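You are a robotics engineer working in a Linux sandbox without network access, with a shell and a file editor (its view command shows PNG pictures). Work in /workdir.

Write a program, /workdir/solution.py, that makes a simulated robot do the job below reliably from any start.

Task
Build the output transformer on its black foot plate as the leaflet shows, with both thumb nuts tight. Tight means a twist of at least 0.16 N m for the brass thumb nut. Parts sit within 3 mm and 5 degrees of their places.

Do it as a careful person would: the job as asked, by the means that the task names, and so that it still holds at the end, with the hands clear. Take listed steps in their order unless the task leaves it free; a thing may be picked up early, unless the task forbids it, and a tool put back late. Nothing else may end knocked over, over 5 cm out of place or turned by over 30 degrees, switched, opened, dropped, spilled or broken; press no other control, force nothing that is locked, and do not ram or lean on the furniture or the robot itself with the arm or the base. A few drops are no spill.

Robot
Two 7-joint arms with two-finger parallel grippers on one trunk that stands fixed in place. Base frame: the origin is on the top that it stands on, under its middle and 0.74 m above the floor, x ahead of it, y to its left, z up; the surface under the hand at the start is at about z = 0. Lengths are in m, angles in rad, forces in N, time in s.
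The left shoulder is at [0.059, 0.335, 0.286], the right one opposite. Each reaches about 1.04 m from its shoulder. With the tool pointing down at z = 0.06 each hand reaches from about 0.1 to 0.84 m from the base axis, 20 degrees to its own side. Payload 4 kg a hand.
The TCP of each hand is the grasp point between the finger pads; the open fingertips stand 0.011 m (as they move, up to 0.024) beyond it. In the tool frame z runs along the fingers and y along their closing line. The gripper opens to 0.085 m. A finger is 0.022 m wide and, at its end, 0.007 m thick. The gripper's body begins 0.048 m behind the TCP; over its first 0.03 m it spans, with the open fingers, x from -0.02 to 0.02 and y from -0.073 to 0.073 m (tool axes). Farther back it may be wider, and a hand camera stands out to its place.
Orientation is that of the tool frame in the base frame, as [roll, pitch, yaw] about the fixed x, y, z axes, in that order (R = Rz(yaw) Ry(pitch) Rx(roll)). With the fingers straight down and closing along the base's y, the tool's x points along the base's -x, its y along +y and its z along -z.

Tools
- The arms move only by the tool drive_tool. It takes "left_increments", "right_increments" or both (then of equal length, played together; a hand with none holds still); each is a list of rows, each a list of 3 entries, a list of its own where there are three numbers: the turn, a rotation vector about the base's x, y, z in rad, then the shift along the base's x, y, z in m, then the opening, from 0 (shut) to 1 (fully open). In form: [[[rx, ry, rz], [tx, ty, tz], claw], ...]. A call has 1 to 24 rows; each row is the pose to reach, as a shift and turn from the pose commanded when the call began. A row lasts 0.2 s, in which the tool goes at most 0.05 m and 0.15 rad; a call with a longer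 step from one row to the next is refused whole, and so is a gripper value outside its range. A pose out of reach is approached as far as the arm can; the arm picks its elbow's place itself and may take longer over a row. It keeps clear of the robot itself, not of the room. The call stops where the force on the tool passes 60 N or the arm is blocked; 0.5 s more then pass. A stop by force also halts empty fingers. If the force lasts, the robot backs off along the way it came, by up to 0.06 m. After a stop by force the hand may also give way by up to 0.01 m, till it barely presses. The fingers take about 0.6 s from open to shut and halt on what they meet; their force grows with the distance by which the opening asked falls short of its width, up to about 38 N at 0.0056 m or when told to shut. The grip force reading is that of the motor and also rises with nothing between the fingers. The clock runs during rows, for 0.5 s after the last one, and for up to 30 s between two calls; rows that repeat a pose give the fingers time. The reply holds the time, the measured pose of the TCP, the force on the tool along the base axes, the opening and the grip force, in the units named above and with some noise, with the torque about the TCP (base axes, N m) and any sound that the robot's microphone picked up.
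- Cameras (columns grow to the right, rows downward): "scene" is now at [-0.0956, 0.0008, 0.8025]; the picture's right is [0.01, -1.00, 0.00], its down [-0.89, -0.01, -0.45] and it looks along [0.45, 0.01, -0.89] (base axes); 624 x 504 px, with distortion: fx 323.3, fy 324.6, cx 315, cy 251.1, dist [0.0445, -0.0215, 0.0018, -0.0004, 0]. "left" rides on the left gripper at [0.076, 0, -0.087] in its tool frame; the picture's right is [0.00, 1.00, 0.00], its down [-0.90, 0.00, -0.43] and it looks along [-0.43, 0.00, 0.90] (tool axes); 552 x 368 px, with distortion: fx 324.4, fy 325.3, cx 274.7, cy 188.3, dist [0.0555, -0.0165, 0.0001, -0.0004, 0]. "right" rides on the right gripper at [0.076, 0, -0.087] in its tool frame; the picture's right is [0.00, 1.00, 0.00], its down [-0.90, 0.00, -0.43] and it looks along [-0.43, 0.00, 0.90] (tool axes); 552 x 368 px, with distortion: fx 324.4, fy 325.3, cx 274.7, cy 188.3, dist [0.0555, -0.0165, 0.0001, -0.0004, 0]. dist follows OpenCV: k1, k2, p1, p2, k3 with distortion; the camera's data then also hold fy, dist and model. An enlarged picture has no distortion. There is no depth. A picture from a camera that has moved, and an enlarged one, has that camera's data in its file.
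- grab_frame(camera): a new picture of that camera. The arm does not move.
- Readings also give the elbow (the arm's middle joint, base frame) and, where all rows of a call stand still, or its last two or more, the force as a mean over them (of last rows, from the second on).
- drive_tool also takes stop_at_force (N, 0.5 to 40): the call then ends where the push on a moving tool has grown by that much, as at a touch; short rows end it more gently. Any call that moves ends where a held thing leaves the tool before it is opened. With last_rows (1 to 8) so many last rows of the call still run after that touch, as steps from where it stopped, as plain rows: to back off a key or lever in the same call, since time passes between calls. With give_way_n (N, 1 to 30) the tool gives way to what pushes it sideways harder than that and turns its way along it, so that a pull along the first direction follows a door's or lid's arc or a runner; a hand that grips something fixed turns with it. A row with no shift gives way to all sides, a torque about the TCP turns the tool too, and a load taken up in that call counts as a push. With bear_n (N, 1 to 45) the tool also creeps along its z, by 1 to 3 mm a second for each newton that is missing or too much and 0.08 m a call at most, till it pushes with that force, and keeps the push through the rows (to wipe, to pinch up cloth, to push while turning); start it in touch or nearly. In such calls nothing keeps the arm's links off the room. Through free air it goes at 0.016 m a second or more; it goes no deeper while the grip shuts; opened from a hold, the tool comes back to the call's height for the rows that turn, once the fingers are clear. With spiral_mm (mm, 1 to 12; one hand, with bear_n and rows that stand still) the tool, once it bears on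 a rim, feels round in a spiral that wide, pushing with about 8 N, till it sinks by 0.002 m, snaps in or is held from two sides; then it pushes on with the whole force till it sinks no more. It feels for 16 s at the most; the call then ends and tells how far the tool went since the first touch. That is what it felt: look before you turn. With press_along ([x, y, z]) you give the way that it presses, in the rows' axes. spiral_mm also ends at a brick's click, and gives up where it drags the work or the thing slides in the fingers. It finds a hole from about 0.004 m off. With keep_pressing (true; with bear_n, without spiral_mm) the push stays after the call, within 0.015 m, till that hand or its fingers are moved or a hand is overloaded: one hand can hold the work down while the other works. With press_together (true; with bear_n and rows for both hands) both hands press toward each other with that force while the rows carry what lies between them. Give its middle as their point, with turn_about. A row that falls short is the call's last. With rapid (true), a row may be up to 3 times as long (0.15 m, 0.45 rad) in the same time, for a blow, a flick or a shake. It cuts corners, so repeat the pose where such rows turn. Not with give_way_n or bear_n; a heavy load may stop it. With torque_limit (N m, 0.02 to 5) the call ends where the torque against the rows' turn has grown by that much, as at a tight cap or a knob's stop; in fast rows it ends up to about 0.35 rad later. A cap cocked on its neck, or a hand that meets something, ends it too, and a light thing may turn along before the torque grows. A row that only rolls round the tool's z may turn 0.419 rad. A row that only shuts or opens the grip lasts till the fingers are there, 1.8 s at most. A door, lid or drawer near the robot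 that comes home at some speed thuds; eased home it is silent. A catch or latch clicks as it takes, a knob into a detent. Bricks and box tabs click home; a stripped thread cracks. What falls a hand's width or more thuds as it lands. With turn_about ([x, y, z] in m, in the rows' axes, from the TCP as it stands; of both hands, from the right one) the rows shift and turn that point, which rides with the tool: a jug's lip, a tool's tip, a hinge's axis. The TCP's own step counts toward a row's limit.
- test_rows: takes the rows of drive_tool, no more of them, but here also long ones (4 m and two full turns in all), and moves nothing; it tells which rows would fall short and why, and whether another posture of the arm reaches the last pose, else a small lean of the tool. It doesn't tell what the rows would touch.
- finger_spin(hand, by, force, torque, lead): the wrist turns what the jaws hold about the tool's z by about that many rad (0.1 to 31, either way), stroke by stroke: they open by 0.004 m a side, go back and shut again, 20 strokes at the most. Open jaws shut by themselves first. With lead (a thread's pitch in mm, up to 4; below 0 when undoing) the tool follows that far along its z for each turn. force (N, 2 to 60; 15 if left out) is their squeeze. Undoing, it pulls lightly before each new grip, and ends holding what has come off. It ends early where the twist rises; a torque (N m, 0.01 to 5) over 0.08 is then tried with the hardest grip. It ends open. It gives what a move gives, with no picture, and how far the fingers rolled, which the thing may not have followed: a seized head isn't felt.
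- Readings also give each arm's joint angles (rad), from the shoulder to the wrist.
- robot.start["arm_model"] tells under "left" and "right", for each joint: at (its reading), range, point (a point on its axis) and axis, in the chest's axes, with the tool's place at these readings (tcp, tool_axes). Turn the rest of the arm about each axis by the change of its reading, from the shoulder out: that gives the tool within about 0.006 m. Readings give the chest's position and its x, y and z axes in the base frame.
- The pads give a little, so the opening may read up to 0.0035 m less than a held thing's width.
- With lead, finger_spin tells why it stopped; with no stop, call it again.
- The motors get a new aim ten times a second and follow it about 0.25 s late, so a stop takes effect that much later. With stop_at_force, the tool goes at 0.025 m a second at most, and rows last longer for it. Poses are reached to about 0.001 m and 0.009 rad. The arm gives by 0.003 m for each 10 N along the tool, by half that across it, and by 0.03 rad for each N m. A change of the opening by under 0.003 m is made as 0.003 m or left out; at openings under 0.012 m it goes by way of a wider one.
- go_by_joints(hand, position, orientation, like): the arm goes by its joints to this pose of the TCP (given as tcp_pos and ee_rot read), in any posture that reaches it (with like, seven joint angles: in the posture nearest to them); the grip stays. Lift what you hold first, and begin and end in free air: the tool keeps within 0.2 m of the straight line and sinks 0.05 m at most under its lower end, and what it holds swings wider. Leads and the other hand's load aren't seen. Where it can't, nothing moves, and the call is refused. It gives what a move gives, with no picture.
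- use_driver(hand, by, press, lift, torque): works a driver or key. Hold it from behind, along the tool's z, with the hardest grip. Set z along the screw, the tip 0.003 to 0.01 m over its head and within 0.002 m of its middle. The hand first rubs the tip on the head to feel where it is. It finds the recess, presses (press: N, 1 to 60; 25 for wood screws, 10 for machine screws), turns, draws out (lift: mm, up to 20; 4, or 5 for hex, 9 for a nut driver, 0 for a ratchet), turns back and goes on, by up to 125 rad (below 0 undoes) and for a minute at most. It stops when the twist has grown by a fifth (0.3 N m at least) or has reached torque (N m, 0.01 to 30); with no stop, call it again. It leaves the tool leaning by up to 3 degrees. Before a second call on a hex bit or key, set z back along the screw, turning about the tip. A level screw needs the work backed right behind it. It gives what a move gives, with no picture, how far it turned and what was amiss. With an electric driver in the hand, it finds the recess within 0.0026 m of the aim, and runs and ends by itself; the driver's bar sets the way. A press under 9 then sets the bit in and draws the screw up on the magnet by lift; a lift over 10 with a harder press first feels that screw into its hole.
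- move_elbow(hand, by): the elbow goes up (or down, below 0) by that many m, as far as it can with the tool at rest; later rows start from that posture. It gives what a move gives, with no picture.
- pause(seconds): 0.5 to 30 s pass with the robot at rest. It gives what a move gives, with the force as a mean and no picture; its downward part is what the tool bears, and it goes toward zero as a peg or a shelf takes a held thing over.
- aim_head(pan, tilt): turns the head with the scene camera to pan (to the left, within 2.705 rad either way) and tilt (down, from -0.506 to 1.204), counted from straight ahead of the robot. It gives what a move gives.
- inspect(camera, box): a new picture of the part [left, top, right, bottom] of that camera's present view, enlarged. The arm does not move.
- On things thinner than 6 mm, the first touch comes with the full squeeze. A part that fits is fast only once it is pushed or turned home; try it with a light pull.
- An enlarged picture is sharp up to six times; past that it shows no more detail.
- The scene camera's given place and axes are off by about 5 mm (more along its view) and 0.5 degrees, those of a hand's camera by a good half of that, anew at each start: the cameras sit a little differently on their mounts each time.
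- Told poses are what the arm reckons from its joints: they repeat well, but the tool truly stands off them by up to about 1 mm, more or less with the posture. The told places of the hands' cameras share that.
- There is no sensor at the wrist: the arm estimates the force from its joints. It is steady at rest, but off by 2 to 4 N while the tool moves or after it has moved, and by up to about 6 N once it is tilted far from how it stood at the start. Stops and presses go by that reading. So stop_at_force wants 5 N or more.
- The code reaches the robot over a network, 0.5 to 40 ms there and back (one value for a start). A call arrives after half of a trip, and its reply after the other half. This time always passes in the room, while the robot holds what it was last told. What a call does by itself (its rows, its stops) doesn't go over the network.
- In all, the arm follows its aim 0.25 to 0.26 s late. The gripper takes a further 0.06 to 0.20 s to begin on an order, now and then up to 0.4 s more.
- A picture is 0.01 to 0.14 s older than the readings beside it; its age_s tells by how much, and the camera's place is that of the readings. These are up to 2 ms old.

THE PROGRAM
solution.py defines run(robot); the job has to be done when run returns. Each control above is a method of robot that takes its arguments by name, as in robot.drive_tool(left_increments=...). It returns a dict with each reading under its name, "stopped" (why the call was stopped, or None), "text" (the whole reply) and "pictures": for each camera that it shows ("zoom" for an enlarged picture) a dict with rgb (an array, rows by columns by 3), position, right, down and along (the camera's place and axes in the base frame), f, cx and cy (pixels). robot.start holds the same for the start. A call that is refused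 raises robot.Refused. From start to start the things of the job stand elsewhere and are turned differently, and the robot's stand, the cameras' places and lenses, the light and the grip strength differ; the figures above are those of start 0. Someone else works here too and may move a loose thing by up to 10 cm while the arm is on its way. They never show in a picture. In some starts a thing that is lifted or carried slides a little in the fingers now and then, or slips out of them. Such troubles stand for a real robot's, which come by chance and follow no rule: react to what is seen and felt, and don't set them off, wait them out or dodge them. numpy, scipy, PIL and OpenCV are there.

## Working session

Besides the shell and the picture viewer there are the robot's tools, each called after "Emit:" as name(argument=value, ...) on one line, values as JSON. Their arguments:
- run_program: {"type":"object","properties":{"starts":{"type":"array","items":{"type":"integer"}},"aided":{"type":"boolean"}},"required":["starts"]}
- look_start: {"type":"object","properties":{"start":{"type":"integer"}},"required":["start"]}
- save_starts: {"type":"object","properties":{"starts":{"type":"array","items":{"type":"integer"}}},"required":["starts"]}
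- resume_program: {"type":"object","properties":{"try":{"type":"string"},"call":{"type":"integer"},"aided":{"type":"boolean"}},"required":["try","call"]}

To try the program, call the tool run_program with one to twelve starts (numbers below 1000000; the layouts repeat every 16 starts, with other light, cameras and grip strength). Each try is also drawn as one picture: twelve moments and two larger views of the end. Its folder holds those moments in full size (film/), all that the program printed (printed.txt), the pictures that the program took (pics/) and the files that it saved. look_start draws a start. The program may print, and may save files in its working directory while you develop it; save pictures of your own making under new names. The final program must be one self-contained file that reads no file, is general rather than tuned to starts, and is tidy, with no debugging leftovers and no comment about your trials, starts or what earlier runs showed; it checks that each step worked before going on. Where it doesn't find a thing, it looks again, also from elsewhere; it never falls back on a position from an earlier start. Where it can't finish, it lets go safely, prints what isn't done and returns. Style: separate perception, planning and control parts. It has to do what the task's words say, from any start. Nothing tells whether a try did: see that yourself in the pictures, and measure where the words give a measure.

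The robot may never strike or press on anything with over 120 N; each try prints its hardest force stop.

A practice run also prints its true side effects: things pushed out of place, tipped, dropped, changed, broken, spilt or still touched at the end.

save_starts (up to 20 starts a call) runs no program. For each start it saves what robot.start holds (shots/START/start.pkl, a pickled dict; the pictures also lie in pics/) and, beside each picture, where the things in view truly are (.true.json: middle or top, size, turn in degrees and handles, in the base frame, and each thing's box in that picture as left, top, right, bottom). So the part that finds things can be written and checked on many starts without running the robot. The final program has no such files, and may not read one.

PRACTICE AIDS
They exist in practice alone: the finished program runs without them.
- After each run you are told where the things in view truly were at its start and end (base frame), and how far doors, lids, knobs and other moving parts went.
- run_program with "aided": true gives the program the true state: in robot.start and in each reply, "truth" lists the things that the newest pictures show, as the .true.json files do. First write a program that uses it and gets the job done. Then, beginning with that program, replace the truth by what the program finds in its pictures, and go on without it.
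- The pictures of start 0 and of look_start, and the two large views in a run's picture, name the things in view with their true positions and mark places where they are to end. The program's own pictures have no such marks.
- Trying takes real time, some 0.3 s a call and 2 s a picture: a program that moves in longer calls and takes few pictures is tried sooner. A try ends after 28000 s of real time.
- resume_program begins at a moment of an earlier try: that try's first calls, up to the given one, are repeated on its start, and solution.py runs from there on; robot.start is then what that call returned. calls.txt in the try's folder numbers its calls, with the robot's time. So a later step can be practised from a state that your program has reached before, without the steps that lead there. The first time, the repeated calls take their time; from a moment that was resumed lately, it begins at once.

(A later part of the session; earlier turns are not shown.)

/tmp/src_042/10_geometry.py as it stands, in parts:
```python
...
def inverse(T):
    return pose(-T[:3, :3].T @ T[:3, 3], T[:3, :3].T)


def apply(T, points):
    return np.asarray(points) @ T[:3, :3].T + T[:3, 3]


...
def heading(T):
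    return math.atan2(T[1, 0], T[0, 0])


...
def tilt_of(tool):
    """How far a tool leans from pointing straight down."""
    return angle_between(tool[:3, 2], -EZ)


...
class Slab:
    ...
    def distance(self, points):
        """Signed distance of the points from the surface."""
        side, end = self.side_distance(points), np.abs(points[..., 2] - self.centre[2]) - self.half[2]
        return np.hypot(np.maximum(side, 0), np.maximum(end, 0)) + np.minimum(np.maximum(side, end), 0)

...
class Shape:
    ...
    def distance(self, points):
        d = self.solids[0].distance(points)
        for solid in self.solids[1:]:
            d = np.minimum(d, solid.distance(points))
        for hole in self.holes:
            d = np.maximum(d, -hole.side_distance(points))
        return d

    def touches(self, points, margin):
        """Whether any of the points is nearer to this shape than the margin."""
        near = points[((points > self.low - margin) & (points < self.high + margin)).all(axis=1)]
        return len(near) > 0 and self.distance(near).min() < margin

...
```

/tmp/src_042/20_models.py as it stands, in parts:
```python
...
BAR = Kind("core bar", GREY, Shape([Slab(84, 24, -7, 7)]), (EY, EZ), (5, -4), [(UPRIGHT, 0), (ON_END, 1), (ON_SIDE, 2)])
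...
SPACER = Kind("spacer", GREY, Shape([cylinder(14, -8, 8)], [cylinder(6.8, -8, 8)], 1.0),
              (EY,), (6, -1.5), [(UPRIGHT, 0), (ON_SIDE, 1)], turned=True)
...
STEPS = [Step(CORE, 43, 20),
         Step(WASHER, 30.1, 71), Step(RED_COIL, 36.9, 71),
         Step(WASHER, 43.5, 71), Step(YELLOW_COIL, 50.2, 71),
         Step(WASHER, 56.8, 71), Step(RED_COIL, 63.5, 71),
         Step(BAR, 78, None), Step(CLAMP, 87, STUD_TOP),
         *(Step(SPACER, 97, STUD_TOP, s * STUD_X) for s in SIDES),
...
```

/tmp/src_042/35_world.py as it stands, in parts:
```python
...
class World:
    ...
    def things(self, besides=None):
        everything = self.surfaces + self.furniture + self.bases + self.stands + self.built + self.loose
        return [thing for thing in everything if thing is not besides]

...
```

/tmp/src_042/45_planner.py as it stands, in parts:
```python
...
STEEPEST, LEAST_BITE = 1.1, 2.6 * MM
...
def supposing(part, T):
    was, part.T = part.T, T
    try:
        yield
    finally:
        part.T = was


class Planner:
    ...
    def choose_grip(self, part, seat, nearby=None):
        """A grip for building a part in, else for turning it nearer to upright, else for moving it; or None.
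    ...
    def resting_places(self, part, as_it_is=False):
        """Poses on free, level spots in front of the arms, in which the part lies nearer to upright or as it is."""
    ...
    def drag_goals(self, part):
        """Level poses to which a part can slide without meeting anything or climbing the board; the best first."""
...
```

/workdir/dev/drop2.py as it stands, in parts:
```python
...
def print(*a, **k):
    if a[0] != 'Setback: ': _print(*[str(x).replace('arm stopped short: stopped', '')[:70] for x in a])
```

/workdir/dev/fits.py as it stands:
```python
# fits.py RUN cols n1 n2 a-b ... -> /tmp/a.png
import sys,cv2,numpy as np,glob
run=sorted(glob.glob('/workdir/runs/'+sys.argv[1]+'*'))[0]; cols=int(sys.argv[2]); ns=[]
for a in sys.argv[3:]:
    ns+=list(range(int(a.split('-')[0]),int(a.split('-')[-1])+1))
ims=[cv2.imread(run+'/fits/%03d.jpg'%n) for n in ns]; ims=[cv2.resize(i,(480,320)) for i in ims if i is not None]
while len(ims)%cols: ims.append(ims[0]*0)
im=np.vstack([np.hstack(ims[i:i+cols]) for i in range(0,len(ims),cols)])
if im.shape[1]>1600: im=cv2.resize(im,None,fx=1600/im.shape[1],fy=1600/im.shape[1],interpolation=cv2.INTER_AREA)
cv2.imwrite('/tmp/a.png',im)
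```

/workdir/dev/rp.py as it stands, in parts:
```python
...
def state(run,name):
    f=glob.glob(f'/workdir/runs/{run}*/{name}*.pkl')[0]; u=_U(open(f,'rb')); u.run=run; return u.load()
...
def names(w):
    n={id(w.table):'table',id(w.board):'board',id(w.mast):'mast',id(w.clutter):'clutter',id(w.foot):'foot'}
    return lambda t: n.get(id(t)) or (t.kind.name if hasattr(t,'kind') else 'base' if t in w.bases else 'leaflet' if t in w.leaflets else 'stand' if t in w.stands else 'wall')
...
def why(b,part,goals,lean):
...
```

Emit:
run_program(starts=[44,45,50,51,53,54,56,57])

```text
start 44: the program ran to its end; ended at 1363 s after 874 calls; force stops 0; side effects: none; picture: runs/042_start44/film.png
truly, at the start (base frame, m): three-legged core middle [0.208, 0.37, 0.037], turned 89.0 degrees; insulating washer middle [0.225, -0.067, 0.024], turned -90.0 degrees; red coil middle [0.467, 0.505, 0.011], turned -20.0 degrees; insulating washer middle [0.31, -0.067, 0.024], turned -90.0 degrees; yellow coil middle [0.348, 0.527, 0.011], turned 34.0 degrees; insulating washer middle [0.395, -0.067, 0.024], turned -90.0 degrees; red coil middle [0.421, 0.403, 0.015], turned -96.0 degrees; core bar middle [0.3, 0.355, 0.016], turned -90.0 degrees; steel clamp middle [0.385, 0.285, 0.022], turned -90.0 degrees; ceramic spacer middle [0.337, 0.006, 0.017], turned 162.0 degrees; ceramic spacer middle [0.392, -0.007, 0.017], turned -155.0 degrees; brown terminal board middle [0.385, 0.105, 0.028], turned -90.0 degrees; brass thumb nut middle [0.465, 0.074, 0.007], turned -5.0 degrees; brass thumb nut middle [0.179, 0.294, 0.016], turned -9.0 degrees; power supply leaflet middle [0.529, 0.795, 0.133], turned -90.0 degrees; transformer leaflet middle [0.585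, 0.195, 0.133], turned -90.0 degrees
truly, at the end (base frame, m): three-legged core middle [0.25, 0.195, 0.043], turned 90.0 degrees; red coil middle [0.25, 0.195, 0.064], turned -90.0 degrees; yellow coil middle [0.25, 0.195, 0.05], turned -91.0 degrees; red coil middle [0.25, 0.194, 0.037], turned -90.0 degrees; steel clamp middle [0.249, 0.194, 0.084], turned -90.0 degrees; ceramic spacer middle [0.25, 0.252, 0.097], turned 144.0 degrees; ceramic spacer middle [0.468, 0.051, 0.007], turned -92.0 degrees; brown terminal board middle [0.384, 0.105, 0.028], turned -90.0 degrees; brass thumb nut middle [0.465, 0.074, 0.007], turned -5.0 degrees; brass thumb nut middle [0.179, 0.294, 0.016], turned -10.0 degrees
DROP washer 0.0
DROP washer 0.0
Setback: the left  in row 5 (left hand): the held thing left the tool;
DROP core bar 0.4
DROP spacer 0.0
Setback: the spacer isn't where it was seen
Setback: there is no way to grip the spacer
Setback: there is no way to grip the spacer
Setback: there is no way to grip the spacer
Setback: there is no way to grip the spacer
Setback: there is no way to grip the spacer
Setback: there is no way to grip the spacer
Setback: there is no way to grip the spacer
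Setback: there is no way to grip the spacer
Setback: there is no way to grip the spacer
Setback: there is no way to grip the spacer
Setback: there is no way to grip the spacer
Setback: there is no way to grip the spacer
Setback: there is no way to grip the spacer
Setback: there is no way to grip the spacer
Setback: there is no way to grip the spacer
Setback: there is no way to grip the spacer
Setback: there is no way to grip the spacer
Setback: there is no way to grip the spacer
Setback: there is no way to grip the spacer
Setback: there is no way to grip the spacer
Setback: there is no way to grip the spacer
Setback: there is no way to grip the spacer
Not finished (too many attempts have failed): not built in: spacer, te
real 1651 s, 314 MB

start 45: the program ran to its end; ended at 1830 s after 968 calls; force stops 0; side effects: none; picture: runs/042_start45/film.png
truly, at the start (base frame, m): three-legged core middle [0.324, 0.177, 0.037], turned 100.0 degrees; insulating washer middle [0.275, -0.267, 0.024], turned -90.0 degrees; red coil middle [0.355, 0.318, 0.012], turned -165.0 degrees; insulating washer middle [0.36, -0.267, 0.024], turned -90.0 degrees; yellow coil middle [0.155, 0.241, 0.006], turned 124.0 degrees; insulating washer middle [0.445, -0.267, 0.024], turned -90.0 degrees; red coil middle [0.527, 0.318, 0.006], turned 12.0 degrees; core bar middle [0.208, -0.061, 0.013], turned 118.0 degrees; steel clamp middle [0.435, 0.085, 0.022], turned -90.0 degrees; ceramic spacer middle [0.331, -0.355, 0.008], turned -91.0 degrees; ceramic spacer middle [0.176, 0.122, 0.008], turned -14.0 degrees; brown terminal board middle [0.435, -0.095, 0.028], turned -90.0 degrees; brass thumb nut middle [0.18, -0.225, 0.007], turned 84.0 degrees; brass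 thumb nut middle [0.23, -0.178, 0.016], turned -156.0 degrees; transformer leaflet middle [0.621, 0.042, 0.133], turned -89.0 degrees; transformer kit board middle [0.36, -0.005, 0.012], turned -90.0 degrees
truly, at the end (base frame, m): three-legged core middle [0.3, -0.006, 0.043], turned 89.0 degrees; red coil middle [0.3, -0.006, 0.037], turned 89.0 degrees; yellow coil middle [0.3, -0.006, 0.05], turned 89.0 degrees; red coil middle [0.3, -0.006, 0.064], turned 89.0 degrees; steel clamp middle [0.3, -0.006, 0.084], turned -91.0 degrees; ceramic spacer middle [0.3, -0.064, 0.097], turned -77.0 degrees; brown terminal board middle [0.301, -0.006, 0.109], turned -91.0 degrees; brass thumb nut middle [0.299, -0.064, 0.115], turned 19.0 degrees; brass thumb nut middle [0.301, 0.052, 0.116], turned -133.0 degrees
DROP red coil 0.0
DROP core bar 0.0
DROP spacer 0.0
DROP spacer 0.6
The transformer is built and both thumb nuts are tight.
real 1758 s, 280 MB

start 50: the program ran to its end; ended at 1966 s after 1040 calls; force stops 0; side effects: none; picture: runs/042_start50/film.png
truly, at the start (base frame, m): three-legged core middle [0.353, 0.342, 0.033], turned -46.0 degrees; insulating washer middle [0.275, -0.267, 0.024], turned -90.0 degrees; red coil middle [0.41, 0.205, 0.015], turned 94.0 degrees; insulating washer middle [0.36, -0.267, 0.024], turned -90.0 degrees; yellow coil middle [0.441, 0.336, 0.01], turned 69.0 degrees; insulating washer middle [0.445, -0.267, 0.024], turned -90.0 degrees; red coil middle [0.324, 0.17, 0.015], turned -12.0 degrees; core bar middle [0.21, 0.118, 0.014], turned -1.0 degrees; steel clamp middle [0.435, 0.085, 0.022], turned -90.0 degrees; ceramic spacer middle [0.245, -0.119, 0.017], turned -36.0 degrees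; brown terminal board middle [0.435, -0.095, 0.028], turned -90.0 degrees; brass thumb nut middle [0.488, 0.103, 0.016], turned -44.0 degrees; brass thumb nut middle [0.327, -0.164, 0.016], turned -105.0 degrees; bulged capacitor middle [0.25, 0.41, 0.035], turned -90.0 degrees; small plywood block middle [0.25, 0.41, 0.009], turned -90.0 degrees; black foot plate middle [0.3, -0.005, 0.063], turned -90.0 degrees
truly, at the end (base frame, m): three-legged core middle [0.3, -0.005, 0.043], turned -91.0 degrees; red coil middle [0.301, -0.005, 0.064], turned 90.0 degrees; yellow coil middle [0.301, -0.005, 0.05], turned 89.0 degrees; red coil middle [0.3, -0.005, 0.037], turned -91.0 degrees; steel clamp middle [0.3, -0.005, 0.084], turned -90.0 degrees; ceramic spacer middle [0.3, -0.063, 0.097], turned -53.0 degrees; brown terminal board middle [0.301, -0.005, 0.109], turned -91.0 degrees; brass thumb nut middle [0.301, 0.053, 0.116], turned -82.0 degrees; brass thumb nut middle [0.299, -0.063, 0.115], turned 162.0 degrees
DROP clamp 0.0
DROP spacer 0.0
Setback: the spacer isn't where it was seen
DROP terminal board 0.4
DROP thumb nut 0.0
The transformer is built and both thumb nuts are tight.
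real 2038 s, 310 MB

start 51: the program ran to its end; ended at 2189 s after 1035 calls; force stops 0; side effects: none; picture: runs/042_start51/film.png
truly, at the start (base frame, m): three-legged core middle [0.371, 0.543, 0.033], turned 121.0 degrees; insulating washer middle [0.275, -0.067, 0.024], turned -90.0 degrees; red coil middle [0.275, 0.461, 0.015], turned -90.0 degrees; insulating washer middle [0.36, -0.067, 0.024], turned -90.0 degrees; yellow coil middle [0.419, 0.412, 0.015], turned -90.0 degrees; insulating washer middle [0.445, -0.067, 0.024], turned -90.0 degrees; red coil middle [0.202, 0.448, 0.011], turned 81.0 degrees; core bar middle [0.317, 0.375, 0.016], turned 103.0 degrees; steel clamp middle [0.435, 0.285, 0.022], turned -90.0 degrees; ceramic spacer middle [0.17, 0.266, 0.008], turned -155.0 degrees; ceramic spacer middle [0.167, -0.029, 0.008], turned -175.0 degrees; brown terminal board middle [0.435, 0.105, 0.028], turned -90.0 degrees; brass thumb nut middle [0.327, -0.148, 0.007], turned 108.0 degrees; brass thumb nut middle [0.215, -0.143, 0.007], turned 79.0 degrees; transformer leaflet middle [0.628, 0.208, 0.133], turned -90.0 degrees; transformer kit board middle [0.36, 0.195, 0.012], turned -90.0 degrees
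truly, at the end (base frame, m): three-legged core middle [0.3, 0.195, 0.043], turned 89.0 degrees; red coil middle [0.301, 0.195, 0.037], turned -90.0 degrees; yellow coil middle [0.301, 0.195, 0.05], turned -91.0 degrees; red coil middle [0.301, 0.195, 0.064], turned 89.0 degrees; steel clamp middle [0.3, 0.196, 0.084], turned -90.0 degrees; brown terminal board middle [0.299, 0.195, 0.109], turned -91.0 degrees; brass thumb nut middle [0.301, 0.254, 0.116], turned -21.0 degrees; brass thumb nut middle [0.299, 0.138, 0.116], turned -49.0 degrees
DROP yellow coil 0.2
DROP terminal board 0.0
DROP thumb nut 0.2
DROP thumb nut 0.2
The transformer is built and both thumb nuts are tight.
real 2159 s, 288 MB

start 53: the program ran to its end; ended at 2093 s after 1005 calls; force stops 0; side effects: none; picture: runs/042_start53/film.png
truly, at the start (base frame, m): three-legged core middle [0.142, 0.07, 0.028], turned 27.0 degrees; insulating washer middle [0.275, -0.267, 0.024], turned -90.0 degrees; red coil middle [0.206, 0.259, 0.012], turned 16.0 degrees; insulating washer middle [0.36, -0.267, 0.024], turned -90.0 degrees; yellow coil middle [0.354, 0.138, 0.015], turned 45.0 degrees; insulating washer middle [0.445, -0.267, 0.024], turned -90.0 degrees; red coil middle [0.442, 0.215, 0.015], turned 97.0 degrees; core bar middle [0.465, 0.317, 0.014], turned 59.0 degrees; steel clamp middle [0.435, 0.085, 0.022], turned -90.0 degrees; ceramic spacer middle [0.241, 0.144, 0.017], turned -155.0 degrees; ceramic spacer middle [0.36, 0.072, 0.017], turned 75.0 degrees; brown terminal board middle [0.435, -0.095, 0.028], turned -90.0 degrees; brass thumb nut middle [0.357, -0.164, 0.016], turned 127.0 degrees; brass thumb nut middle [0.144, -0.164, 0.007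], turned 156.0 degrees; transformer leaflet middle [0.64, -0.048, 0.133], turned -88.0 degrees; transformer kit board middle [0.36, -0.005, 0.012], turned -90.0 degrees
truly, at the end (base frame, m): three-legged core middle [0.3, -0.005, 0.043], turned 90.0 degrees; red coil middle [0.301, -0.005, 0.064], turned -90.0 degrees; yellow coil middle [0.3, -0.005, 0.05], turned 90.0 degrees; red coil middle [0.301, -0.005, 0.037], turned 90.0 degrees; core bar middle [0.3, -0.006, 0.078], turned 89.0 degrees; steel clamp middle [0.3, -0.005, 0.084], turned -90.0 degrees; brown terminal board middle [0.3, -0.005, 0.109], turned -91.0 degrees; brass thumb nut middle [0.301, 0.053, 0.116], turned -57.0 degrees; brass thumb nut middle [0.299, -0.063, 0.116], turned -108.0 degrees
DROP core 0.0
DROP clamp 0.0
DROP spacer 0.7
DROP thumb nut 0.0
The transformer is built and both thumb nuts are tight.
real 2189 s, 286 MB

start 54: the program ran to its end; ended at 798 s after 590 calls; force stops 0; side effects: none; picture: runs/042_start54/film.png
truly, at the start (base frame, m): three-legged core middle [0.186, -0.008, 0.033], turned -132.0 degrees; insulating washer middle [0.275, -0.167, 0.024], turned -90.0 degrees; red coil middle [0.251, 0.368, 0.015], turned 111.0 degrees; insulating washer middle [0.36, -0.167, 0.024], turned -90.0 degrees; yellow coil middle [0.402, 0.422, 0.011], turned -101.0 degrees; insulating washer middle [0.445, -0.167, 0.024], turned -90.0 degrees; red coil middle [0.475, 0.359, 0.015], turned -111.0 degrees; core bar middle [0.496, 0.255, 0.016], turned 75.0 degrees; steel clamp middle [0.435, 0.185, 0.022], turned -90.0 degrees; ceramic spacer middle [0.299, -0.253, 0.008], turned -168.0 degrees; ceramic spacer middle [0.56, -0.176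, 0.008], turned -82.0 degrees; brown terminal board middle [0.435, 0.005, 0.028], turned -90.0 degrees; brass thumb nut middle [0.493, -0.074, 0.016], turned 128.0 degrees; brass thumb nut middle [0.169, 0.169, 0.007], turned 175.0 degrees; transformer leaflet middle [0.637, 0.079, 0.133], turned -90.0 degrees; transformer kit board middle [0.36, 0.095, 0.012], turned -90.0 degrees
truly, at the end (base frame, m): three-legged core middle [0.3, 0.095, 0.043], turned -90.0 degrees; red coil middle [0.301, 0.096, 0.037], turned 90.0 degrees; yellow coil middle [0.301, 0.095, 0.05], turned -90.0 degrees; insulating washer middle [0.3, 0.095, 0.043], turned -89.0 degrees; red coil middle [0.3, 0.095, 0.064], turned -90.0 degrees; core bar middle [0.534, 0.256, 0.012], turned 90.0 degrees; steel clamp middle [0.435, 0.185, 0.022], turned -90.0 degrees; ceramic spacer middle [0.299, -0.253, 0.008], turned -168.0 degrees; ceramic spacer middle [0.56, -0.176, 0.008], turned -82.0 degrees; brown terminal board middle [0.435, 0.005, 0.028], turned -90.0 degrees; brass thumb nut middle [0.493, -0.074, 0.016], turned 128.0 degrees; brass thumb nut middle [0.169, 0.169, 0.007], turned 175.0 degrees
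DROP red coil 0.0
DROP washer 0.5
Setback: the jaws didn't close on the washer
DROP core bar 0.0
Setback: there is no way to grip the core bar
Setback: there is no way to grip the core bar
Setback: there is no way to grip the core bar
Setback: there is no way to grip the core bar
Setback: there is no way to grip the core bar
Setback: there is no way to grip the core bar
Setback: there is no way to grip the core bar
Setback: there is no way to grip the core bar
Setback: there is no way to grip the core bar
Setback: there is no way to grip the core bar
Setback: there is no way to grip the core bar
Setback: there is no way to grip the core bar
Setback: there is no way to grip the core bar
Setback: there is no way to grip the core bar
Setback: there is no way to grip the core bar
Setback: there is no way to grip the core bar
Setback: there is no way to grip the core bar
Setback: there is no way to grip the core bar
Setback: there is no way to grip the core bar
Setback: there is no way to grip the core bar
Setback: there is no way to grip the core bar
Setback: there is no way to grip the core bar
Setback: there is no way to grip the core bar
Not finished (too many attempts have failed): not built in: core bar, 
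real 1068 s, 272 MB

start 56: the program ran to its end; ended at 1816 s after 964 calls; force stops 0; side effects: trafo coil1 was dropped, not set down; trafo core was dropped, not set down; trafo clamp was dropped, not set down; picture: runs/042_start56/film.png
truly, at the start (base frame, m): three-legged core middle [0.219, 0.433, 0.037], turned -149.0 degrees; insulating washer middle [0.225, -0.067, 0.024], turned -90.0 degrees; insulating washer middle [0.31, -0.067, 0.024], turned -90.0 degrees; yellow coil middle [0.459, 0.477, 0.012], turned -92.0 degrees; insulating washer middle [0.395, -0.067, 0.024], turned -90.0 degrees; red coil middle [0.343, 0.547, 0.006], turned 64.0 degrees; core bar middle [0.463, 0.329, 0.011], turned -90.0 degrees; steel clamp middle [0.385, 0.285, 0.022], turned -90.0 degrees; ceramic spacer middle [0.38, -0.126, 0.007], turned 180.0 degrees; ceramic spacer middle [0.457, 0.163, 0.008], turned -84.0 degrees; brown terminal board middle [0.385, 0.105, 0.028], turned -90.0 degrees; brass thumb nut middle [0.219, 0.083, 0.016], turned -122.0 degrees; brass thumb nut middle [0.342, 0.269, 0.016], turned 79.0 degrees; steel thumb nut middle [0.195, 0.733, 0.119], turned -90.0 degrees; transformer kit board middle [0.31, 0.195, 0.012], turned -90.0 degrees; transformer leaflet middle [0.586, 0.189, 0.133], turned -91.0 degrees
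truly, at the end (base frame, m): three-legged core middle [0.25, 0.195, 0.043], turned 89.0 degrees; red coil middle [0.25, 0.194, 0.037], turned -91.0 degrees; yellow coil middle [0.25, 0.194, 0.05], turned -91.0 degrees; red coil middle [0.25, 0.194, 0.064], turned -90.0 degrees; core bar middle [0.25, 0.194, 0.078], turned -91.0 degrees; steel clamp middle [0.25, 0.195, 0.084], turned -91.0 degrees; ceramic spacer middle [0.25, 0.137, 0.097], turned -11.0 degrees; brown terminal board middle [0.25, 0.195, 0.109], turned -91.0 degrees; brass thumb nut middle [0.249, 0.137, 0.115], turned -174.0 degrees; brass thumb nut middle [0.251, 0.253, 0.116], turned 14.0 degrees
DROP core 0.0
DROP yellow coil 0.0
DROP washer 0.0
DROP clamp 0.0
The transformer is built and both thumb nuts are tight.
real 2032 s, 299 MB

start 57: the program ran to its end; ended at 1913 s after 989 calls; force stops 0; side effects: trafo coil0 was dropped, not set down; trafo core was dropped, not set down; trafo clamp was dropped, not set down; picture: runs/042_start57/film.png
truly, at the start (base frame, m): three-legged core middle [0.295, 0.323, 0.037], turned 73.0 degrees; insulating washer middle [0.275, -0.117, 0.024], turned -90.0 degrees; red coil middle [0.341, 0.499, 0.006], turned 142.0 degrees; insulating washer middle [0.36, -0.117, 0.024], turned -90.0 degrees; yellow coil middle [0.376, 0.269, 0.015], turned 177.0 degrees; insulating washer middle [0.445, -0.117, 0.024], turned -90.0 degrees; red coil middle [0.472, 0.434, 0.015], turned 95.0 degrees; core bar middle [0.227, 0.42, 0.016], turned -154.0 degrees; steel clamp middle [0.435, 0.235, 0.022], turned -90.0 degrees; ceramic spacer middle [0.154, 0.253, 0.008], turned -116.0 degrees; ceramic spacer middle [0.47, -0.051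, 0.017], turned -85.0 degrees; brown terminal board middle [0.435, 0.055, 0.028], turned -90.0 degrees; brass thumb nut middle [0.073, 0.088, 0.007], turned 17.0 degrees; brass thumb nut middle [0.176, 0.036, 0.007], turned -41.0 degrees; bulged capacitor middle [0.25, 0.56, 0.035], turned -90.0 degrees; small plywood block middle [0.25, 0.56, 0.009], turned -90.0 degrees
truly, at the end (base frame, m): three-legged core middle [0.3, 0.145, 0.043], turned 89.0 degrees; red coil middle [0.301, 0.146, 0.064], turned 90.0 degrees; yellow coil middle [0.301, 0.146, 0.05], turned 89.0 degrees; red coil middle [0.301, 0.146, 0.037], turned 89.0 degrees; steel clamp middle [0.3, 0.145, 0.084], turned -90.0 degrees; brown terminal board middle [0.3, 0.145, 0.109], turned -91.0 degrees; brass thumb nut middle [0.299, 0.088, 0.116], turned 94.0 degrees; brass thumb nut middle [0.301, 0.204, 0.116], turned 98.0 degrees
DROP core 0.0
Setback: the washer doesn't go home
DROP red coil 0.3
DROP clamp 0.0
DROP spacer 0.0
The transformer is built and both thumb nuts are tight.
real 1934 s, 289 MB
```

```bash
cd /workdir && for s in 44 54; do grep -B7 -m1 "!! SETBACK there is no way" runs/042_start$s/log.txt | cut -c1-170; ls runs/042_start$s/state_* | sort -t_ -k4 -n | tail -1; done; n1=$(grep -B7 -m1 "!! SETBACK there is no way" runs/042_start44/log.txt | grep -o "follow #[0-9]*" | tail -2 | cut -d# -f2); n2=$(grep -B7 -m1 "!! SETBACK there is no way" runs/042_start54/log.txt | grep -o "follow #[0-9]*" | tail -2 | cut -d# -f2); python dev/fits.py 042_start44 2 $n1; cp /tmp/a.png /tmp/b.png; python dev/fits.py 042_start54 2 $n2; python -c "
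import cv2,numpy as np
a,b=cv2.imread('/tmp/a.png'),cv2.imread('/tmp/b.png'); cv2.imwrite('/tmp/a.png',np.vstack([b,a]))"
```

```text
1045.8    plan spacer 32 None 3.5s
1054.2    follow #261 q0.90 m1.00 at [468.22  50.29   6.99] moved [-0.11  0.4   0.   -0.04 -1.6  -0.53] 0.7s
1055.5    follow #262 q0.99 m1.10 at [468.21  50.22   6.99] moved [-0.01 -0.07 -0.   -0.   -0.03  2.11] 1.4s
1055.5    follow #263 q0.95 m1.05 at [468.2   50.28   6.99] moved [-0.01  0.06  0.   -0.01 -0.39 -0.74] 2.1s
1055.5    plan spacer 1 None 0.1s
1055.5    plan spacer 4 None 2.2s
1055.5    plan spacer 32 None 4.2s
1055.5 !! SETBACK there is no way to grip the spacer
runs/042_start44/state_10_865.pkl
 607.0    plan core bar 32 None 2.3s
 612.7    follow #170 q0.92 m1.02 at [539.41 257.18  16.03] moved [-0.06  0.06  0.05 -3.38  0.36 -0.2 ] 0.4s
 613.6    follow #171 q0.96 m1.06 at [534.17 257.5   12.  ] moved [   -5.24     0.31    -4.03    -5.76 -1494.41     0.46] 1.3s
 613.6    follow #172 q0.96 m0.80 at [534.91 257.43  11.22] moved [  0.74  -0.06  -0.78   4.75 -76.78  -0.59] 0.3s
 613.6    plan core bar 1 None 0.0s
 613.6    plan core bar 32 None 0.9s
 613.6    plan core bar 32 None 4.0s
 613.6 !! SETBACK there is no way to grip the core bar
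runs/042_start54/state_7_581.pkl
```

View /tmp/a.png

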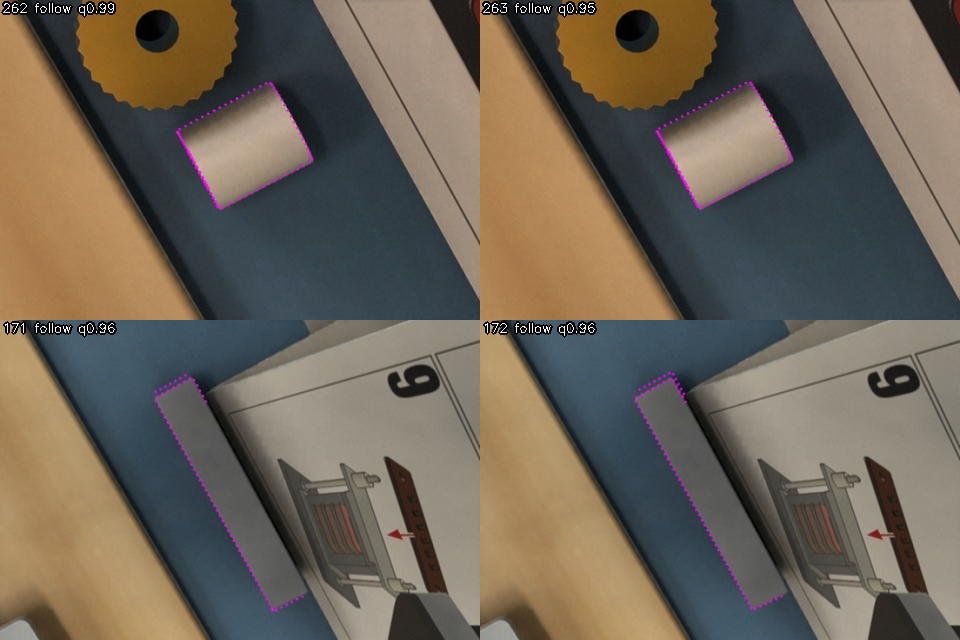

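```bash
cd /workdir && cat > /tmp/t5.py <<'EOF'
exec(open('/workdir/dev/rp.py').read())
for run,st,kind,k in (('042_start44','state_10_865',SPACER,10),('042_start54','state_7_581',BAR,7)):
    b=state(run,st); pl=b.planner; w=pl.world; nm=names(w)
    part=[p for p in w.loose if p.kind is kind][0]; seat=w.foot.T@STEPS[k].seat
    B=inverse(w.board.T)
    print(run,(B@part.T)[:3]*[1,1,1,1e3],'leaflet',[(apply(B,l.T[:3,3])*1e3,math.degrees(heading(B@l.T))) for l in w.leaflets])
    skin=apply(part.T,part.shape.skin)
    print(sorted((round((t.shape.distance(apply(inverse(t.T),skin)).min()-t.margin)*1e3,1),nm(t)) for t in w.things(part))[:5])
    t=time.time(); T=list(pl.touches(part)); print(len(T),'touches',time.time()-t,[(round(c,2),a.side,round(math.degrees(tilt_of(tool)))) for c,a,tool in sorted(T,key=lambda i:i[0])[:5]])
    t=time.time(); G=list(pl.drag_goals(part)); print('goals',time.time()-t,[(apply(B,g[:3,3])*1e3).round().tolist() for g in G])
    for g in G[:3]:
        with supposing(part,g): print(pl.choose_grip(part,seat) is not None)
    if kind is SPACER: why(b,part,pl.resting_places(part,True),STEEPEST)
EOF
timeout 570 python /tmp/t5.py 2>&1 | cut -c1-250 | head -40
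```

```text
042_start44 [[ -0.03  -1.     0.03 144.35]
 [  0.     0.03   1.   158.26]
 [ -1.     0.03   0.     6.78]] leaflet [(array([  1.19, 170.59,  15.56]), -0.5472642359740891), (array([-592.6 ,  116.81,   12.38]), -0.4464328222647275)]
[(np.float64(-0.0), 'table'), (np.float64(0.5), 'leaflet'), (np.float64(4.4), 'thumb nut'), (np.float64(10.1), 'board'), (np.float64(57.6), 'terminal board')]
0 touches 0.735651969909668 []
goals 0.09644842147827148 [[254.0, 158.0, 7.0], [284.0, 158.0, 7.0], [172.0, 147.0, 7.0], [314.0, 158.0, 7.0], [224.0, 158.0, 7.0], [194.0, 158.0, 7.0]]
True
True
True
0.00 w14 z [ 0. -0. -1.] x [-1.    0.03 -0.  ] [['leaflet:f', 'thumb nut:f', 'rdy'], ['leaflet:f', 'thumb nut:f', 'rdy']]
0.00 w14 z [ 0. -0. -1.] x [ 1.   -0.03  0.  ] [['leaflet:f', 'leaflet:p', 'thumb nut:f', 'rdy', 'leaflet:p'], ['leaflet:f', 'leaflet:p', 'thumb nut:f', 'rdy', 'leaflet:p']]
0.10 w14 z [-0.01 -0.26 -0.97] x [ 1.   -0.03  0.  ] [['leaflet:f', 'leaflet:p', 'thumb nut:f', 'rdy', 'leaflet:p'], ['leaflet:f', 'leaflet:p', 'thumb nut:f', 'rdy', 'leaflet:p']]
0.10 w14 z [-0.01 -0.26 -0.97] x [-1.    0.03 -0.  ] ['reach', ['leaflet:f', 'leaflet:p', 'thumb nut:f', 'rdy']]
0.15 w14 z [ 0.01  0.26 -0.97] x [-1.    0.03 -0.  ] [['leaflet:f', 'leaflet:p', 'thumb nut:f', 'rdy'], ['leaflet:f', 'leaflet:p', 'thumb nut:f', 'rdy']]
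0.15 w14 z [ 0.01  0.26 -0.97] x [ 1.   -0.03  0.  ] [['leaflet:f', 'leaflet:p', 'thumb nut:f', 'rdy', 'leaflet:p'], ['leaflet:f', 'leaflet:p', 'thumb nut:f', 'rdy', 'leaflet:p']]
0.30 w14 z [-0.13  0.   -0.99] x [ 0.99 -0.03 -0.13] [['leaflet:f', 'leaflet:p', 'thumb nut:f', 'rdy', 'leaflet:p'], ['leaflet:f', 'leaflet:p', 'thumb nut:f', 'rdy', 'leaflet:p']]
0.30 w14 z [-0.13  0.   -0.99] x [-0.99  0.03  0.13] [['leaflet:f', 'leaflet:p', 'thumb nut:f', 'rdy'], ['leaflet:f', 'leaflet:p', 'thumb nut:f', 'rdy']]
0.31 w14 z [ 0.13 -0.   -0.99] x [-0.99  0.03 -0.13] [['leaflet:f', 'thumb nut:f', 'rdy'], ['leaflet:f', 'thumb nut:f', 'rdy']]
0.31 w14 z [ 0.13 -0.   -0.99] x [ 0.99 -0.03  0.13] [['leaflet:f', 'leaflet:p', 'thumb nut:f', 'rdy'], ['leaflet:f', 'leaflet:p', 'thumb nut:f', 'rdy']]
0.41 w14 z [-0.14 -0.25 -0.96] x [ 0.99 -0.06 -0.13] [['leaflet:f', 'leaflet:p', 'thumb nut:f', 'rdy', 'leaflet:p'], ['leaflet:f', 'leaflet:p', 'thumb nut:f', 'rdy', 'leaflet:p']]
0.41 w14 z [-0.14 -0.25 -0.96] x [-0.99  0.06  0.13] ['reach', ['leaflet:f', 'leaflet:p', 'thumb nut:f', 'rdy']]
0.41 w14 z [-0.01 -0.5  -0.87] x [ 1.   -0.03  0.  ] [['leaflet:f', 'leaflet:p', 'table:f', 'thumb nut:f', 'rdy', 'leaflet:p'], 'links']
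0.41 w14 z [-0.01 -0.5  -0.87] x [-1.    0.03 -0.  ] [['leaflet:f', 'leaflet:p', 'table:f', 'thumb nut:f', 'rdy'], 'links']
0.41 w14 z [ 0.01  0.5  -0.87] x [-1.    0.03 -0.  ] [['leaflet:f', 'leaflet:p', 'table:f', 'thumb nut:f', 'rdy'], 'links']
0.41 w14 z [ 0.01  0.5  -0.87] x [ 1.   -0.03  0.  ] [['leaflet:f', 'leaflet:p', 'table:f', 'thumb nut:f', 'rdy', 'leaflet:p'], ['leaflet:f', 'leaflet:p', 'table:f', 'thumb nut:f', 'rdy', 'leaflet:p']]
0.42 w14 z [ 0.12 -0.26 -0.96] x [-0.99 -0.01 -0.13] ['reach', ['leaflet:f', 'thumb nut:f', 'rdy']]
0.42 w14 z [ 0.12 -0.26 -0.96] x [0.99 0.01 0.13] [['leaflet:f', 'leaflet:p', 'thumb nut:f', 'rdy'], ['leaflet:f', 'leaflet:p', 'thumb nut:f', 'rdy']]
0.42 w14 z [-0.12  0.26 -0.96] x [-0.99 -0.01  0.13] [['leaflet:f', 'leaflet:p', 'thumb nut:f', 'rdy'], ['leaflet:f', 'leaflet:p', 'thumb nut:f', 'rdy']]
0.42 w14 z [-0.12  0.26 -0.96] x [ 0.99  0.01 -0.13] [['leaflet:f', 'leaflet:p', 'thumb nut:f', 'rdy', 'leaflet:p'], ['leaflet:f', 'leaflet:p', 'thumb nut:f', 'rdy', 'leaflet:p']]
0.42 w14 z [ 0.14  0.25 -0.96] x [ 0.99 -0.06  0.13] [['leaflet:f', 'leaflet:p', 'thumb nut:f', 'rdy'], ['leaflet:f', 'leaflet:p', 'thumb nut:f', 'rdy']]
0.42 w14 z [ 0.14  0.25 -0.96] x [-0.99  0.06 -0.13] [['leaflet:f', 'thumb nut:f', 'rdy'], ['leaflet:f', 'thumb nut:f', 'rdy']]
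0.72 w14 z [-0.12  0.5  -0.86] x [ 0.99  0.04 -0.11] [['leaflet:f', 'leaflet:p', 'table:f', 'thumb nut:f', 'rdy', 'leaflet:p'], ['leaflet:f', 'leaflet:p', 'table:f', 'thumb nut:f', 'rdy', 'leaflet:p']]
0.72 w14 z [-0.12  0.5  -0.86] x [-0.99 -0.04  0.11] [['leaflet:f', 'leaflet:p', 'table:f', 'thumb nut:f', 'rdy'], 'links']
0.72 w14 z [-0.14 -0.49 -0.86] x [ 0.99 -0.09 -0.11] [['leaflet:f', 'leaflet:p', 'table:f', 'thumb nut:f', 'rdy', 'leaflet:p'], 'links']
0.72 w14 z [-0.14 -0.49 -0.86] x [-0.99  0.09  0.11] [['leaflet:f', 'leaflet:p', 'table:f', 'thumb nut:f', 'rdy', 'leaflet:p'], 'links']
0.72 w14 z [-0.26  0.01 -0.97] x [-0.97  0.03  0.26] [['leaflet:f', 'leaflet:p', 'thumb nut:f', 'rdy', 'leaflet:p'], ['leaflet:f', 'leaflet:p', 'thumb nut:f', 'rdy', 'leaflet:p']]
0.72 w14 z [-0.26  0.01 -0.97] x [ 0.97 -0.03 -0.26] [['leaflet:f', 'leaflet:p', 'thumb nut:f', 'rdy', 'leaflet:p'], ['leaflet:f', 'leaflet:p', 'thumb nut:f', 'rdy', 'leaflet:p']]
0.72 w14 z [ 0.14  0.49 -0.86] x [-0.99  0.09 -0.11] [['leaflet:f', 'table:f', 'thumb nut:f', 'rdy'], 'links']
0.72 w14 z [ 0.14  0.49 -0.86] x [ 0.99 -0.09  0.11] [['leaflet:f', 'leaflet:p', 'table:f', 'thumb nut:f', 'rdy'], 'links']
0.72 w14 z [ 0.12 -0.5  -0.86] x [-0.99 -0.04 -0.11] ['links', ['leaflet:f', 'table:f', 'thumb nut:f', 'rdy']]
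```

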